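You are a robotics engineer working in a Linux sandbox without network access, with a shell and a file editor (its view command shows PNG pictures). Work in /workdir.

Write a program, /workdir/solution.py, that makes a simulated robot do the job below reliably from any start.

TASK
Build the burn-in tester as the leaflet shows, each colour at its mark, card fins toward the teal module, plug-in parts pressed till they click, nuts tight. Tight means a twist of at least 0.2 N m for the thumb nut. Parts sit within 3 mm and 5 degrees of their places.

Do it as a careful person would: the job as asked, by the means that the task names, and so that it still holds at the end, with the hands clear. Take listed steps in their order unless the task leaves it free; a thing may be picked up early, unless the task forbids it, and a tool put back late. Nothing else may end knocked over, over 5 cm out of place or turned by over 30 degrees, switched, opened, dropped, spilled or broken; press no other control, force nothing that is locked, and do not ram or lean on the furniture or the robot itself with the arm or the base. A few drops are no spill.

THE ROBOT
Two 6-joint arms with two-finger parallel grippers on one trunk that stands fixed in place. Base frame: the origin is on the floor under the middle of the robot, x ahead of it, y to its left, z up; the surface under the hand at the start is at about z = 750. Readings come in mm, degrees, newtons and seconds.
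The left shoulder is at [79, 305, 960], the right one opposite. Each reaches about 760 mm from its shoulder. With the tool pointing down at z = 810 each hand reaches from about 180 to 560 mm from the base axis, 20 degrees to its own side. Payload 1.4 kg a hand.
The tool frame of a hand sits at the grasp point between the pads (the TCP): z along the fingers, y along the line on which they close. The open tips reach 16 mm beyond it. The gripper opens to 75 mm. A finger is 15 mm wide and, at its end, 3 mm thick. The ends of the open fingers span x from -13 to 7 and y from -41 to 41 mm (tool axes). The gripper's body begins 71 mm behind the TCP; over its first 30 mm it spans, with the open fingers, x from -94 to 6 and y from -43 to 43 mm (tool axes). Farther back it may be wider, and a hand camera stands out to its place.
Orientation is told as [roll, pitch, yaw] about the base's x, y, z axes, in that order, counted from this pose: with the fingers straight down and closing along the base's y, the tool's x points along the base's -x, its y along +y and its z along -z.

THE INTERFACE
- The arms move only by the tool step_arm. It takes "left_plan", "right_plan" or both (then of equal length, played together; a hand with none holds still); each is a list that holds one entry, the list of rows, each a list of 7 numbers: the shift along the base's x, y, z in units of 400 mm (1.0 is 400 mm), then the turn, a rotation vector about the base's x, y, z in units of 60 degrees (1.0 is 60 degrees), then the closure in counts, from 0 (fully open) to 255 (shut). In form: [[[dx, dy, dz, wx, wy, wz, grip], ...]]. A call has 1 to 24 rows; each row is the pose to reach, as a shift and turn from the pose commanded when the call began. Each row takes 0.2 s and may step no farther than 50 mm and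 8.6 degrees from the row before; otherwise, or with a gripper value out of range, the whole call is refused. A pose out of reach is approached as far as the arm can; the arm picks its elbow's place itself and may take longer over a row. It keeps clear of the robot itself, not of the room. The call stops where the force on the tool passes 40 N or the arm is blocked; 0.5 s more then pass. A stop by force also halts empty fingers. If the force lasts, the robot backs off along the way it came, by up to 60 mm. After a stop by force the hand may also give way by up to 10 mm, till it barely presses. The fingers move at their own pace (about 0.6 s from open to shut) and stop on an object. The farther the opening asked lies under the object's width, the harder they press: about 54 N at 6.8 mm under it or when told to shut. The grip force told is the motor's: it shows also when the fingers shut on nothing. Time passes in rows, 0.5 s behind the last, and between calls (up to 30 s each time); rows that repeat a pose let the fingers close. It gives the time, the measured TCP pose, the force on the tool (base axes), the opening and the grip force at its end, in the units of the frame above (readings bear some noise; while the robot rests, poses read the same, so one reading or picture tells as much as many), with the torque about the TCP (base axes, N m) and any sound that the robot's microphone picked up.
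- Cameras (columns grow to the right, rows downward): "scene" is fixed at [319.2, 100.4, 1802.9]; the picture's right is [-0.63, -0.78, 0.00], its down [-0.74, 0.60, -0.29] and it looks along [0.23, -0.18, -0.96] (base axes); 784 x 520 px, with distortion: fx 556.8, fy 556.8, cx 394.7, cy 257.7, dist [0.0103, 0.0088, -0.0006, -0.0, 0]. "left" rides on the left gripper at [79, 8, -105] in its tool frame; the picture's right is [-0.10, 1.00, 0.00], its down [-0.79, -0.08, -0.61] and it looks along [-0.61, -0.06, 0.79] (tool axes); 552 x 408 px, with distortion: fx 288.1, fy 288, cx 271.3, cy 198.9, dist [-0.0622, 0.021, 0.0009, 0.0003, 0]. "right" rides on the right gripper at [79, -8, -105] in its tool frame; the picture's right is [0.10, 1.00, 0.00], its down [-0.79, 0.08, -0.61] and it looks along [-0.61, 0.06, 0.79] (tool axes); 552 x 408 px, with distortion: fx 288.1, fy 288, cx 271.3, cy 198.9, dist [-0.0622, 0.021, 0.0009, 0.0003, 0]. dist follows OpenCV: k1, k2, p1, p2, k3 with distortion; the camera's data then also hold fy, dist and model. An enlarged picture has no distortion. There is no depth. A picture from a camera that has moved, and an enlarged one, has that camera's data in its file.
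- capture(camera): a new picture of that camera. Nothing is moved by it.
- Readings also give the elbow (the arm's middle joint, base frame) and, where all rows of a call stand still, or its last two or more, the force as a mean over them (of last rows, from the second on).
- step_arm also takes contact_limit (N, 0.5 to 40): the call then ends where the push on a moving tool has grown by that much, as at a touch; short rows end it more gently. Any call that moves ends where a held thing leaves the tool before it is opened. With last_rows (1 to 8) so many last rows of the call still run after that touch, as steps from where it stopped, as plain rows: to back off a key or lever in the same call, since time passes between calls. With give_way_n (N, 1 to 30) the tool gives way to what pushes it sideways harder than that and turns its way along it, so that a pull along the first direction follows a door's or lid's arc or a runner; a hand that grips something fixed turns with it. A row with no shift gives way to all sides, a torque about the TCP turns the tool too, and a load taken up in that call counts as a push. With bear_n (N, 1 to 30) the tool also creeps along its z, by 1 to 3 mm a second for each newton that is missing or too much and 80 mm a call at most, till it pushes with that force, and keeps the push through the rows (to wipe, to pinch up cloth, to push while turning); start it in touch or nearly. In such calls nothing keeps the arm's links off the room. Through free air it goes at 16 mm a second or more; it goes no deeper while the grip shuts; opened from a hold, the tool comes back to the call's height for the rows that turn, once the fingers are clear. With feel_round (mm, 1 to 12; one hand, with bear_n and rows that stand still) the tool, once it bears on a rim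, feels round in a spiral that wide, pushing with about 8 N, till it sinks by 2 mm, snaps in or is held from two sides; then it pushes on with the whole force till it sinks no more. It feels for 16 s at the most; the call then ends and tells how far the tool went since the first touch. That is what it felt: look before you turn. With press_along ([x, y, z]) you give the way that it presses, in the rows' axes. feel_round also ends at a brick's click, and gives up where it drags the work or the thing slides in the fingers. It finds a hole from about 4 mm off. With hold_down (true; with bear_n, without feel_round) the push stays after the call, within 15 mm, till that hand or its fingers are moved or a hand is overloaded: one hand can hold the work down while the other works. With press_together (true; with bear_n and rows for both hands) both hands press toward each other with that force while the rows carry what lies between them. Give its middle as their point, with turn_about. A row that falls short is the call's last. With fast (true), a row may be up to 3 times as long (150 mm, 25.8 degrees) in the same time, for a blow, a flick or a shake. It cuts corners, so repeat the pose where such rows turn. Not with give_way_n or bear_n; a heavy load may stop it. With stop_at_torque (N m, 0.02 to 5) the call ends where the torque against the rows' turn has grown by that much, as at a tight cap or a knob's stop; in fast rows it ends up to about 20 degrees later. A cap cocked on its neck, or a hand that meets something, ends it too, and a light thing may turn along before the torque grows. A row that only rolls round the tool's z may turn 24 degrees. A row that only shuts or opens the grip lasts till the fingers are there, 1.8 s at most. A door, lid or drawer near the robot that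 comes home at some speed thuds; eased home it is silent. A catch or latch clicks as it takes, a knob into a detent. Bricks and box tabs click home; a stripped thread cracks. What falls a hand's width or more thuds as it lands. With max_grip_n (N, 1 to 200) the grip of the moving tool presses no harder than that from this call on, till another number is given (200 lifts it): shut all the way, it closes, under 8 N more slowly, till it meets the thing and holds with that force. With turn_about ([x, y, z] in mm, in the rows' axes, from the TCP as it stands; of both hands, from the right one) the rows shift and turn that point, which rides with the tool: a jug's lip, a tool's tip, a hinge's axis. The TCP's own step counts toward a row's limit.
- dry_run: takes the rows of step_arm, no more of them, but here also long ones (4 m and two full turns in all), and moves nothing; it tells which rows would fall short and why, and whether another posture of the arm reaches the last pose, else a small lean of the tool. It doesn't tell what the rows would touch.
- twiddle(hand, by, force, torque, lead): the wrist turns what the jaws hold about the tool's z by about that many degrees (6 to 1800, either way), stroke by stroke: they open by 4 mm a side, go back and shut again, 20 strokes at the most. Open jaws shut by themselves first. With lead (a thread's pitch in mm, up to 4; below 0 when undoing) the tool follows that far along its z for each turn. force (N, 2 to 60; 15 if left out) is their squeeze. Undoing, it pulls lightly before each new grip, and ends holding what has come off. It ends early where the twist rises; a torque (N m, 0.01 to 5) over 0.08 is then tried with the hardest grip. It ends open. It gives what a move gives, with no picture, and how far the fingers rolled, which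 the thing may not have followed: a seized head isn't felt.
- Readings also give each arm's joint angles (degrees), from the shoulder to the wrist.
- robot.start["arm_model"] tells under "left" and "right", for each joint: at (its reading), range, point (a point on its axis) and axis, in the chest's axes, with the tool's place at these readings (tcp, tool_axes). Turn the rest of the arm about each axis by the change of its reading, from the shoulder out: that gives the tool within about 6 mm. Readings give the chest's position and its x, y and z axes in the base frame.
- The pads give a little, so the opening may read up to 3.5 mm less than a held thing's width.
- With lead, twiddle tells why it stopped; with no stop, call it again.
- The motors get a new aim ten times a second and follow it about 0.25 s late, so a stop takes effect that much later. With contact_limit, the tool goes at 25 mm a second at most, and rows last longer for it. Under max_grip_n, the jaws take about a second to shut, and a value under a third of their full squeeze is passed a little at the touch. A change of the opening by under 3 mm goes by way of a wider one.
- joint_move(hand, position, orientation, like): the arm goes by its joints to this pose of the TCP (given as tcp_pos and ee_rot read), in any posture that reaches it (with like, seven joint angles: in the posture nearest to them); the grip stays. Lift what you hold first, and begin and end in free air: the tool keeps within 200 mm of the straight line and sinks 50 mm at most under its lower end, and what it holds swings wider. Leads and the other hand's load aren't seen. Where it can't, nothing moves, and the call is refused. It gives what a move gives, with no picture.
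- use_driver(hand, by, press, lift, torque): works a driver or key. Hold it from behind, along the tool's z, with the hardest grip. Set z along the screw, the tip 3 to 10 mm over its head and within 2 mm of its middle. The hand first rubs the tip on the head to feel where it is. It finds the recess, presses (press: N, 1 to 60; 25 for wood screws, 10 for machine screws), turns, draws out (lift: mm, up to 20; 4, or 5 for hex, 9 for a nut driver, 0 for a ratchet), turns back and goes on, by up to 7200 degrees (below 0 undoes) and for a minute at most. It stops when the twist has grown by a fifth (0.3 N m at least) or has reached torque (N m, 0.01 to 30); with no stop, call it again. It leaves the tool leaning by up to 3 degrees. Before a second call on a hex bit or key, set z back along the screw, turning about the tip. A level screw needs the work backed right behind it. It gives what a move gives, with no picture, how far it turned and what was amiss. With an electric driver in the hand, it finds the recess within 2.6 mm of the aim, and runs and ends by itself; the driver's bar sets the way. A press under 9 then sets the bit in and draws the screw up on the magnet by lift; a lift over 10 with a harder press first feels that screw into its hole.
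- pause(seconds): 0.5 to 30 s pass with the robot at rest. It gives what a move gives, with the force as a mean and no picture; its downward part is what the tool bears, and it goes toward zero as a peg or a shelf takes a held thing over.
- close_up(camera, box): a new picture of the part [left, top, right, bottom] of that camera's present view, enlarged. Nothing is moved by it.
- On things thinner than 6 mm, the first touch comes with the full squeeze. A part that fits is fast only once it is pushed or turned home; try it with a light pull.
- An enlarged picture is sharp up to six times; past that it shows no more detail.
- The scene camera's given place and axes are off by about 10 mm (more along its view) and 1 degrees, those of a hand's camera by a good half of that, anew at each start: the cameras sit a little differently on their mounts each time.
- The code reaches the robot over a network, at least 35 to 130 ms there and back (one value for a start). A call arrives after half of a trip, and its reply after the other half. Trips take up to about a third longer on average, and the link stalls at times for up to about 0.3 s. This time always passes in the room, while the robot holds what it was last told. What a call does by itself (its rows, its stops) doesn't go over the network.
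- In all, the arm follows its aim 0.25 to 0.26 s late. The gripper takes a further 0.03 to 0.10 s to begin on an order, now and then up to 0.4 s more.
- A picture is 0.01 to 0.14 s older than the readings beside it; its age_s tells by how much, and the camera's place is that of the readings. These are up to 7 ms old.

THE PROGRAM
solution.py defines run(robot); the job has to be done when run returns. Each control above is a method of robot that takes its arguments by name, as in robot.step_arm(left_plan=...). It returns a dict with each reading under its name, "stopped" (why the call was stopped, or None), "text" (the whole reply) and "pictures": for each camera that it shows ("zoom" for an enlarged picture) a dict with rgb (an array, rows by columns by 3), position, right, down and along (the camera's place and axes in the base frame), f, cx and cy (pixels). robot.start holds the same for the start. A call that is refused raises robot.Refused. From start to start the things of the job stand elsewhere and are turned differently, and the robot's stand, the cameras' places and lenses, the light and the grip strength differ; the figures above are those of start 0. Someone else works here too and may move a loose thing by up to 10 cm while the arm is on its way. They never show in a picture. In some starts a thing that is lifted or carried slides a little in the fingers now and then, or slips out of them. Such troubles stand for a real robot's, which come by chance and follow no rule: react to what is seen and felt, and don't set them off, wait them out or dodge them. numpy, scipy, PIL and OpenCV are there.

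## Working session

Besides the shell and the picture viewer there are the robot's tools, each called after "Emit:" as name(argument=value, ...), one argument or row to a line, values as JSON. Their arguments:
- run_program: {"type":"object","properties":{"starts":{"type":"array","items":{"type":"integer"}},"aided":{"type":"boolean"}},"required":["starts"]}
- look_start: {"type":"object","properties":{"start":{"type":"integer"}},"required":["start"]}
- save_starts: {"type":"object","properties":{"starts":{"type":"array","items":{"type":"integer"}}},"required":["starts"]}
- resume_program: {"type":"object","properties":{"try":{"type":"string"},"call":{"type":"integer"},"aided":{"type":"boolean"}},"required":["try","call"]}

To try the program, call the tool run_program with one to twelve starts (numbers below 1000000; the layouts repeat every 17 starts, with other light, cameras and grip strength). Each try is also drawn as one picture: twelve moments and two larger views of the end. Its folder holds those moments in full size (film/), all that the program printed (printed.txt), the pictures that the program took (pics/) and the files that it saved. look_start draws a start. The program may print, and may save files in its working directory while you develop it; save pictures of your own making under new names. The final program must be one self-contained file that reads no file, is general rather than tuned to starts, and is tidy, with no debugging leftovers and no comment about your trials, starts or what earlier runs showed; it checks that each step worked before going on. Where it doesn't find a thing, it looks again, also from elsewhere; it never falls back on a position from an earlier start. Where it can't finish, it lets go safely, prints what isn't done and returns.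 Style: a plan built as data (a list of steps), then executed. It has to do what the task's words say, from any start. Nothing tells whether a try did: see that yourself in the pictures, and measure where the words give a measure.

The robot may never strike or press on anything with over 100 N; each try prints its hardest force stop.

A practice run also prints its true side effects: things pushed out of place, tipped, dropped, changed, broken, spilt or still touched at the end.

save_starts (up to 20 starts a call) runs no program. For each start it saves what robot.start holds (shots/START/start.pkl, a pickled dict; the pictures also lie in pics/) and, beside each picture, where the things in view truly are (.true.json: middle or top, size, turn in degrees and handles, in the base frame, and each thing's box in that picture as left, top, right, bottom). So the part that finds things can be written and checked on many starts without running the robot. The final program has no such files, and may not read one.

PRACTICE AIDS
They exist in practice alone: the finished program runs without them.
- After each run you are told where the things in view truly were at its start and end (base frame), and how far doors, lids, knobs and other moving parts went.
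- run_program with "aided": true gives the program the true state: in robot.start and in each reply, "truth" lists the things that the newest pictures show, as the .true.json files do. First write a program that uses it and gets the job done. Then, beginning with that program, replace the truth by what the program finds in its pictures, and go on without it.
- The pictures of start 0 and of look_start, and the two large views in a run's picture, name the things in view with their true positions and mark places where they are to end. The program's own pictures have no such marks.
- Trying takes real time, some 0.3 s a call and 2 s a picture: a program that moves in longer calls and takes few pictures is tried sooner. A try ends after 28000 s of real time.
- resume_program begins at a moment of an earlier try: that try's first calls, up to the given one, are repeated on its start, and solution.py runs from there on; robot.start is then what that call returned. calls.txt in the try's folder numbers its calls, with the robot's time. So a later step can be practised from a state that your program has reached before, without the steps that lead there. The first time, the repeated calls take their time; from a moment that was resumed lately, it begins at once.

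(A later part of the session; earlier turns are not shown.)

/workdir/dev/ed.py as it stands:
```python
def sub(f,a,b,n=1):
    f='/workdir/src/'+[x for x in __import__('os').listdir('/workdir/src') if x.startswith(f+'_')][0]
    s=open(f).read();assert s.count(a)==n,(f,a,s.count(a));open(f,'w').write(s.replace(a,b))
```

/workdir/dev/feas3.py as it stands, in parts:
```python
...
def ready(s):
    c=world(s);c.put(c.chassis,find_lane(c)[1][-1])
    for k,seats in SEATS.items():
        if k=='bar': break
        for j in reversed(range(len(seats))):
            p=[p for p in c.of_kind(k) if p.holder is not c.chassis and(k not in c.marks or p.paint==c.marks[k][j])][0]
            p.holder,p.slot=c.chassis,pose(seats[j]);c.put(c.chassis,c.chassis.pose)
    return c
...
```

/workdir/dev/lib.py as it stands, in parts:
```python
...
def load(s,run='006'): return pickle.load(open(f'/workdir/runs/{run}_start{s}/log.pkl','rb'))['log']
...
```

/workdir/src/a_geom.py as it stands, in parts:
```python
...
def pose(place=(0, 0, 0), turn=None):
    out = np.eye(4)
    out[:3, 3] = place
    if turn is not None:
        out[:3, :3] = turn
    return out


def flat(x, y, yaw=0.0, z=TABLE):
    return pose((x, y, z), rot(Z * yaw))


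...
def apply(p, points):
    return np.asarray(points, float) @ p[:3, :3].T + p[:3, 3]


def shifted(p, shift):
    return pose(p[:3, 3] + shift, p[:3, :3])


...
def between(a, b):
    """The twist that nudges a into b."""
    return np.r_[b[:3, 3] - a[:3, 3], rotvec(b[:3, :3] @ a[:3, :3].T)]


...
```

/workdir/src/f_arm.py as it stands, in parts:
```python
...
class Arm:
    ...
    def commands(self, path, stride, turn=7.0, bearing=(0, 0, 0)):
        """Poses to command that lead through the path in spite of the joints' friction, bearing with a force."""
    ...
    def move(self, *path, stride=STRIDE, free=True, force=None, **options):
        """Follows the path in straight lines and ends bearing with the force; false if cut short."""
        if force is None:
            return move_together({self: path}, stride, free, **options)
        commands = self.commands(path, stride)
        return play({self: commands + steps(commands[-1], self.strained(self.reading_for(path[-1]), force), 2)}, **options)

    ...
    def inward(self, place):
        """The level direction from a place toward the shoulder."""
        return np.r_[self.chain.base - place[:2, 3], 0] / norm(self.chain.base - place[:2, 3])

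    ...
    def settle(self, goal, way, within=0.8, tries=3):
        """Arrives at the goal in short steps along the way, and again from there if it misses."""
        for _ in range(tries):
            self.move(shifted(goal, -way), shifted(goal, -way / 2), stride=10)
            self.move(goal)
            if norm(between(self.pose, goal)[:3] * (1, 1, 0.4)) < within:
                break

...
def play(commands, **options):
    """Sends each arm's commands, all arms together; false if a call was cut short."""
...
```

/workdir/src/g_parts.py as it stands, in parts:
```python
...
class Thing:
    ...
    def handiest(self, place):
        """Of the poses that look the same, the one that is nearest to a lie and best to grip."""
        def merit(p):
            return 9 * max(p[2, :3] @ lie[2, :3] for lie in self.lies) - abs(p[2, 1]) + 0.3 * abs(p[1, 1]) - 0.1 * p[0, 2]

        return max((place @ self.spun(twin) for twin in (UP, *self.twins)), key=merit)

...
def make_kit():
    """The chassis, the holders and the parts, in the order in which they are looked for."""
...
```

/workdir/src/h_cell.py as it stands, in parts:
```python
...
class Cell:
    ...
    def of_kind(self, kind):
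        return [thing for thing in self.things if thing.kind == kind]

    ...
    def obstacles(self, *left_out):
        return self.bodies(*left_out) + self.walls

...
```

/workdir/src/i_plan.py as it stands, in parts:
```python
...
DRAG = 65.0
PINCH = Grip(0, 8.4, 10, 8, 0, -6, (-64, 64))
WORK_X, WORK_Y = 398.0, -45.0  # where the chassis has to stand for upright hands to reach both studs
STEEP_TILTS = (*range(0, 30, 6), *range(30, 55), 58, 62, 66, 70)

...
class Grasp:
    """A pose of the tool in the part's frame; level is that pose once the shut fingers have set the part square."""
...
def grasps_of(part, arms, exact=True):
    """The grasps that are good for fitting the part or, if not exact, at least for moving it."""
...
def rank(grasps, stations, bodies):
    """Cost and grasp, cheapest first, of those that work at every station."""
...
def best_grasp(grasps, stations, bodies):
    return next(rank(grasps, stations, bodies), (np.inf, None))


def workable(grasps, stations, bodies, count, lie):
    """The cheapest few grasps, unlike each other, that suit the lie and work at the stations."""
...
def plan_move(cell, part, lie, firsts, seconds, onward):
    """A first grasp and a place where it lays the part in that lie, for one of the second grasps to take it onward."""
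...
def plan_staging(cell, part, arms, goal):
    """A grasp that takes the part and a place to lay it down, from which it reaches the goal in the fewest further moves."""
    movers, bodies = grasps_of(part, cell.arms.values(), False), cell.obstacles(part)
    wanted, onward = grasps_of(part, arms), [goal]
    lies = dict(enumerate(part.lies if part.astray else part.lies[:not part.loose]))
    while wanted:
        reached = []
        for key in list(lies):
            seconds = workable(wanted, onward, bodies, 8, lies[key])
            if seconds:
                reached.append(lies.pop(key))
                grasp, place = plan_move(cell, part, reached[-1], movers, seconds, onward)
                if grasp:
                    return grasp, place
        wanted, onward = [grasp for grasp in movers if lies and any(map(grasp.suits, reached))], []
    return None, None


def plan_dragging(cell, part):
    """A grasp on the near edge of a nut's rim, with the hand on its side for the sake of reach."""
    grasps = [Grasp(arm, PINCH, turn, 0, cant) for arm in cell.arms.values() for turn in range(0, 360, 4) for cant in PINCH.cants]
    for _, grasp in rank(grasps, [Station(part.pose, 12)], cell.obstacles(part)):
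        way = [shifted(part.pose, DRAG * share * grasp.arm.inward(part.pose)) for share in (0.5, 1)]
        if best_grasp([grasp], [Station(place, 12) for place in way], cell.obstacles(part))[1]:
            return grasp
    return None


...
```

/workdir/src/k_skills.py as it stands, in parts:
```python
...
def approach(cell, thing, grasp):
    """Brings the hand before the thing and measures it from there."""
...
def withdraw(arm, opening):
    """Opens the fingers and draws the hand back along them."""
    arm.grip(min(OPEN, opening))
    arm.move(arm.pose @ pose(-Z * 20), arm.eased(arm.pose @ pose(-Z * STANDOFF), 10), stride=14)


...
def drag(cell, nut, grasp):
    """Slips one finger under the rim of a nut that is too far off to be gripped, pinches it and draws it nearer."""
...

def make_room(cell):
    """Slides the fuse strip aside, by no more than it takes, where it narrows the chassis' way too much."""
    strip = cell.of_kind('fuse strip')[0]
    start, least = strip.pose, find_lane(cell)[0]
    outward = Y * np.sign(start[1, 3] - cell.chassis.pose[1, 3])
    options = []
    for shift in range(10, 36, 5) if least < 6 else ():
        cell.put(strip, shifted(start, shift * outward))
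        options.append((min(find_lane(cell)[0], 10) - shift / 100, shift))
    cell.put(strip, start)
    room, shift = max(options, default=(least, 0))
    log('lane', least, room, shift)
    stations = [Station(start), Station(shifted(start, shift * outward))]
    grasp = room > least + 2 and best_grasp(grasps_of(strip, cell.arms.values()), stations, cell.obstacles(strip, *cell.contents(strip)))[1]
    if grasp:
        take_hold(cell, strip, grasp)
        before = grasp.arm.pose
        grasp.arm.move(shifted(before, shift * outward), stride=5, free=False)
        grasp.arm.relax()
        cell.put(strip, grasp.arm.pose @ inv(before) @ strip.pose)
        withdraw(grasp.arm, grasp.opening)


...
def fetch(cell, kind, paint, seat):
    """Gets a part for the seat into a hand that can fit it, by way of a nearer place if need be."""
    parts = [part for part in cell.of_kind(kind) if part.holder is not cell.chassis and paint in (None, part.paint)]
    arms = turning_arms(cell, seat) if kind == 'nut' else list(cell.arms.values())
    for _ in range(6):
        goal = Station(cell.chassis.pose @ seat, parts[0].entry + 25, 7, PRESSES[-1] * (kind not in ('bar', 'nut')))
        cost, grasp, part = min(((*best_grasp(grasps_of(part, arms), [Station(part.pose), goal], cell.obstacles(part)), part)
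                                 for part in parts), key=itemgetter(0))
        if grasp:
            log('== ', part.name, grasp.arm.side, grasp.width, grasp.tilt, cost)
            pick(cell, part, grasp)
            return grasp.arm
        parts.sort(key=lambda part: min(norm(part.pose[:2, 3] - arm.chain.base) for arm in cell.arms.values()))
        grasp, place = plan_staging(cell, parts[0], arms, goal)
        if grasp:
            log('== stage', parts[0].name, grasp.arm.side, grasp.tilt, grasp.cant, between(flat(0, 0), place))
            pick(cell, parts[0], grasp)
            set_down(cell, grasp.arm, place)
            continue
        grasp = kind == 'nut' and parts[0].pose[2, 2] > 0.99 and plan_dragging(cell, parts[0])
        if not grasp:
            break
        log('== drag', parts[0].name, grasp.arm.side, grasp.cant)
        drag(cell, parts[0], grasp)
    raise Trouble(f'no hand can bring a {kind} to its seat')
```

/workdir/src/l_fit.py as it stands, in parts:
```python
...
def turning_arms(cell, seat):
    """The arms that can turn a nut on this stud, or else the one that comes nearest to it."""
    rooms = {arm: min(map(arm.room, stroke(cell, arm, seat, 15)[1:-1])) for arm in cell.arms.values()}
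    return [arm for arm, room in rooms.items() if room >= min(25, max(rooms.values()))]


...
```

```bash
cd /workdir; cat dev/feas2.py; cat dev/feas3.py | head -30; ls runs/044_start1027
```

```text
from feas import *
f=lambda g:'%s%d/%d%s'%(g.arm.side[0],g.width,g.tilt,'c%d'%g.cant if g.cant else '')
def trial(s,kind,li,rng):
    c=world(s);c.put(c.chassis,find_lane(c)[1][-1]);A=list(c.arms.values());i=int(rng.integers(len(SEATS[kind])))
    for k,seats in SEATS.items():
        for j in reversed(range(len(seats))):
            p=[p for p in c.of_kind(k) if p.holder is not c.chassis and(k not in c.marks or p.paint==c.marks[k][j])][0];seat=pose(seats[j])
            if (k,j)==(kind,i): break
            p.holder,p.slot=c.chassis,seat;c.put(c.chassis,c.chassis.pose)
        if k==kind: break
    o=p.pose[:2,3];p.holder=None;p.astray=True
    while True:
        spot=o+(c.chassis.pose[:2,3]-o)*rng.random()+rng.normal(0,40,2);p.pose=p.handiest(flat(*spot,rng.random()*360)@p.lies[li])
        if clearance(shifted(p.pose,Z*6)[:3,3]+p.shape.points@p.pose[:3,:3].T,c.obstacles(p))>5: break
    arms=turning_arms(c,seat) if kind=='nut' else A;t=time.time();o='%d %s lie%d at %d,%d y%d: '%(s,kind,li,*spot,np.degrees(np.arctan2(p.pose[1,1],p.pose[0,1])))
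    for _ in range(6):
        goal=Station(c.chassis.pose@seat,p.entry+25,7,21*(kind not in('bar','nut')))
        cost,g=best_grasp(grasps_of(p,arms),[Station(p.pose),goal],c.obstacles(p))
        if g: o+=f(g)+"$%d"%cost;break
        g,place=plan_staging(c,p,arms,goal)
        if g: o+="["+f(g)+"@%d,%d up%s]"%(*place[:2,3],''.join('%d'%v for v in place[2,:3].round()));p.pose=place;continue
        g=kind=='nut' and plan_dragging(c,p)
        if not g: o+='FAIL';break
        o+='{'+f(g)+'}';d=np.r_[g.arm.chain.base-p.pose[:2,3],0];p.pose=shifted(p.pose,55*d/norm(d))
    else: o+='LOOP'
    print(o,'%.0fs'%(time.time()-t),flush=True)
if __name__=='__main__':
    rng=np.random.default_rng(int(sys.argv[1]))
    for kind in sys.argv[3:]:
        for li in range(len(KINDS[kind].lies)):
            for _ in range(int(sys.argv[2])): trial(int(rng.integers(17)),kind,li,rng)
from feas import *
f=lambda g:'%s%d/%d%s%s'%(g.arm.side[0],g.width,g.tilt,'c%d'%g.cant if g.cant else '','y%d'%g.pose[1,3] if abs(g.pose[1,3])>20 else '')
def ready(s):
    c=world(s);c.put(c.chassis,find_lane(c)[1][-1])
    for k,seats in SEATS.items():
        if k=='bar': break
        for j in reversed(range(len(seats))):
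            p=[p for p in c.of_kind(k) if p.holder is not c.chassis and(k not in c.marks or p.paint==c.marks[k][j])][0]
            p.holder,p.slot=c.chassis,pose(seats[j]);c.put(c.chassis,c.chassis.pose)
    return c
def trial(c,place):
    p=c.of_kind('bar')[0];p.holder=None;p.astray=True;p.pose=place;A=list(c.arms.values());seat=pose(SEATS['bar'][0]);o=''
    for _ in range(4):
        goal=Station(c.chassis.pose@seat,p.entry+25,7,0)
        cost,g=best_grasp(grasps_of(p,A),[Station(p.pose),goal],c.obstacles(p))
        if g: return o+f(g)+"$%d"%cost
        g,place=plan_staging(c,p,A,goal)
        if not g: return o+'FAIL'
        o+="["+f(g)+"@%d,%d]"%(*place[:2,3],);p.pose=place
    return o+'LOOP'
if __name__=='__main__':
    rng=np.random.default_rng(0)
    for s in map(int,sys.argv[1:]):
        c=ready(s);rest=c.of_kind('bar rest')[0].pose;t=time.time()
        print(s,rest[:2,3].round(),*[ '| %d: '%d+trial(c,turned(rest@pose((-d,rng.normal(0,6),0)),rng.normal(0,2))) for d in (33,42,60)],'%.0fs'%(time.time()-t),flush=True)
calls.txt
ck_0.pkl
ck_1.pkl
ck_10.pkl
ck_11.pkl
ck_12.pkl
ck_13.pkl
ck_14.pkl
ck_15.pkl
ck_16.pkl
ck_17.pkl
ck_18.pkl
ck_19.pkl
ck_2.pkl
ck_20.pkl
ck_21.pkl
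ck_22.pkl
ck_23.pkl
ck_3.pkl
ck_4.pkl
ck_5.pkl
ck_6.pkl
ck_7.pkl
ck_8.pkl
ck_9.pkl
ck_fail23.pkl
film
film.png
kept
log.txt
pics
printed.txt
solution.py
trace.txt
```

```bash
cd /workdir; cat > dev/feas4.py <<'E'
"""offline: can a fallen nut at given places be brought to its stud? world = checkpoint of a real run"""
from h import *
f=lambda g:'%s%d/%d%s'%(g.arm.side[0],g.width,g.tilt,'c%d'%g.cant if g.cant else '')
class R: start=None;Refused=Exception
def trial(spot,li,yaw):
    c=pickle.load(open('/workdir/runs/044_start1027/ck_fail23.pkl','rb'));seat=pose(SEATS['nut'][0])
    p=[p for p in c.of_kind('nut') if p.holder is None][0];q=make_kit()[-1]
    for k in('grips','turns','tilts','lies','rescues','twins'): setattr(p,k,getattr(q,k))
    p.pose=p.handiest(flat(*spot,yaw)@p.lies[li]);arms=turning_arms(c,seat);t=time.time();o='lie%d at %d,%d y%d: '%(li,*spot,yaw)
    for _ in range(8):
        goal=Station(c.chassis.pose@seat,p.entry+25,7,0)
        cost,g=best_grasp(grasps_of(p,arms),[Station(p.pose),goal],c.obstacles(p))
        if g: o+=f(g)+"$%d"%cost;break
        g,place=plan_staging(c,p,arms,goal)
        if g: o+="["+f(g)+"@%d,%d up%s]"%(*place[:2,3],''.join('%d'%v for v in place[2,:3].round()));p.pose=place;continue
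        g=plan_dragging(c,p)
        if not g: o+='FAIL';break
        o+='{'+f(g)+'}';p.pose=shifted(p.pose,DRAG*g.arm.inward(p.pose))
    else: o+='LOOP'
    print(o,'%.0fs'%(time.time()-t),flush=True)
if __name__=='__main__':
    for spot in eval(sys.argv[1]):
        for li,yaw in eval(sys.argv[2]): trial(spot,li,yaw)
E
(timeout 280 dev/py /workdir/dev/feas4.py "[(732,-59),(700,-100),(660,-60)]" "[(0,0),(2,0),(1,0),(1,50),(1,110),(1,200)]" > /tmp/a.txt &  timeout 280 dev/py /workdir/dev/feas4.py "[(740,-260),(700,-260),(560,-60)]" "[(0,0),(2,0),(1,0),(1,50),(1,110),(1,200)]" > /tmp/b.txt; wait); cat /tmp/a.txt /tmp/b.txt
```

```text
lie0 at 732,-59 y0: {r10/0c-64}[r24/45@290,140 up001]l24/0$6 9s
lie2 at 732,-59 y0: FAIL 3s
lie1 at 732,-59 y0: FAIL 3s
lie1 at 732,-59 y50: FAIL 4s
lie1 at 732,-59 y110: FAIL 3s
lie1 at 732,-59 y200: [r24/-36@444,-314 up-100][r24/-112@444,-314 up-100][r24/-112@444,-314 up-100][r24/-112@444,-314 up-100][r24/-112@444,-314 up-100][r24/-112@444,-314 up-100][r24/-112@444,-314 up-100][r24/-112@444,-314 up-100]LOOP 112s
lie0 at 700,-100 y0: [r24/50@290,140 up001]l24/0$6 5s
lie2 at 700,-100 y0: [r24/-130@293,-286 up-100][l24/-38@380,320 up001]l24/0$6 5s
lie1 at 700,-100 y0: [r24/142@560,-77 up-100][l24/-38@380,320 up001]l24/0$6 14s
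lie1 at 700,-100 y50: [r24/142@560,-77 up-100][l24/-38@380,320 up001]l24/0$6 14s
lie1 at 700,-100 y110: FAIL 4s
lie0 at 740,-260 y0: [r24/51@320,140 up001]l24/0$6 4s
lie2 at 740,-260 y0: [r24/-130@293,-286 up-100][l24/-38@380,320 up001]l24/0$6 5s
lie1 at 740,-260 y0: [r24/142@560,-77 up-100][l24/-38@380,320 up001]l24/0$6 13s
lie1 at 740,-260 y50: FAIL 3s
lie1 at 740,-260 y110: {r10/0c64}{r10/0c64}[r24/54c-10@290,140 up001]l24/0$6 11s
lie1 at 740,-260 y200: [r24/-38@444,-314 up-100][r24/-112@444,-314 up-100][r24/-112@444,-314 up-100][r24/-112@444,-314 up-100][r24/-112@444,-314 up-100][r24/-112@444,-314 up-100][r24/-112@444,-314 up-100][r24/-112@444,-314 up-100]LOOP 111s
lie0 at 700,-260 y0: [r24/44@320,140 up001]l24/0$6 5s
lie2 at 700,-260 y0: [r24/-130@293,-286 up-100][l24/-38@380,320 up001]l24/0$6 5s
lie1 at 700,-260 y0: [r24/134@290,-257 up-100][l24/-38@380,320 up001]l24/0$6 9s
lie1 at 700,-260 y50: [r24/140@290,-227 up-100][l24/-38@380,320 up001]l24/0$6 11s
lie1 at 700,-260 y110: [r24/62c-10@438,-346 up-100][r24/53@290,140 up001]l24/0$6 9s
```

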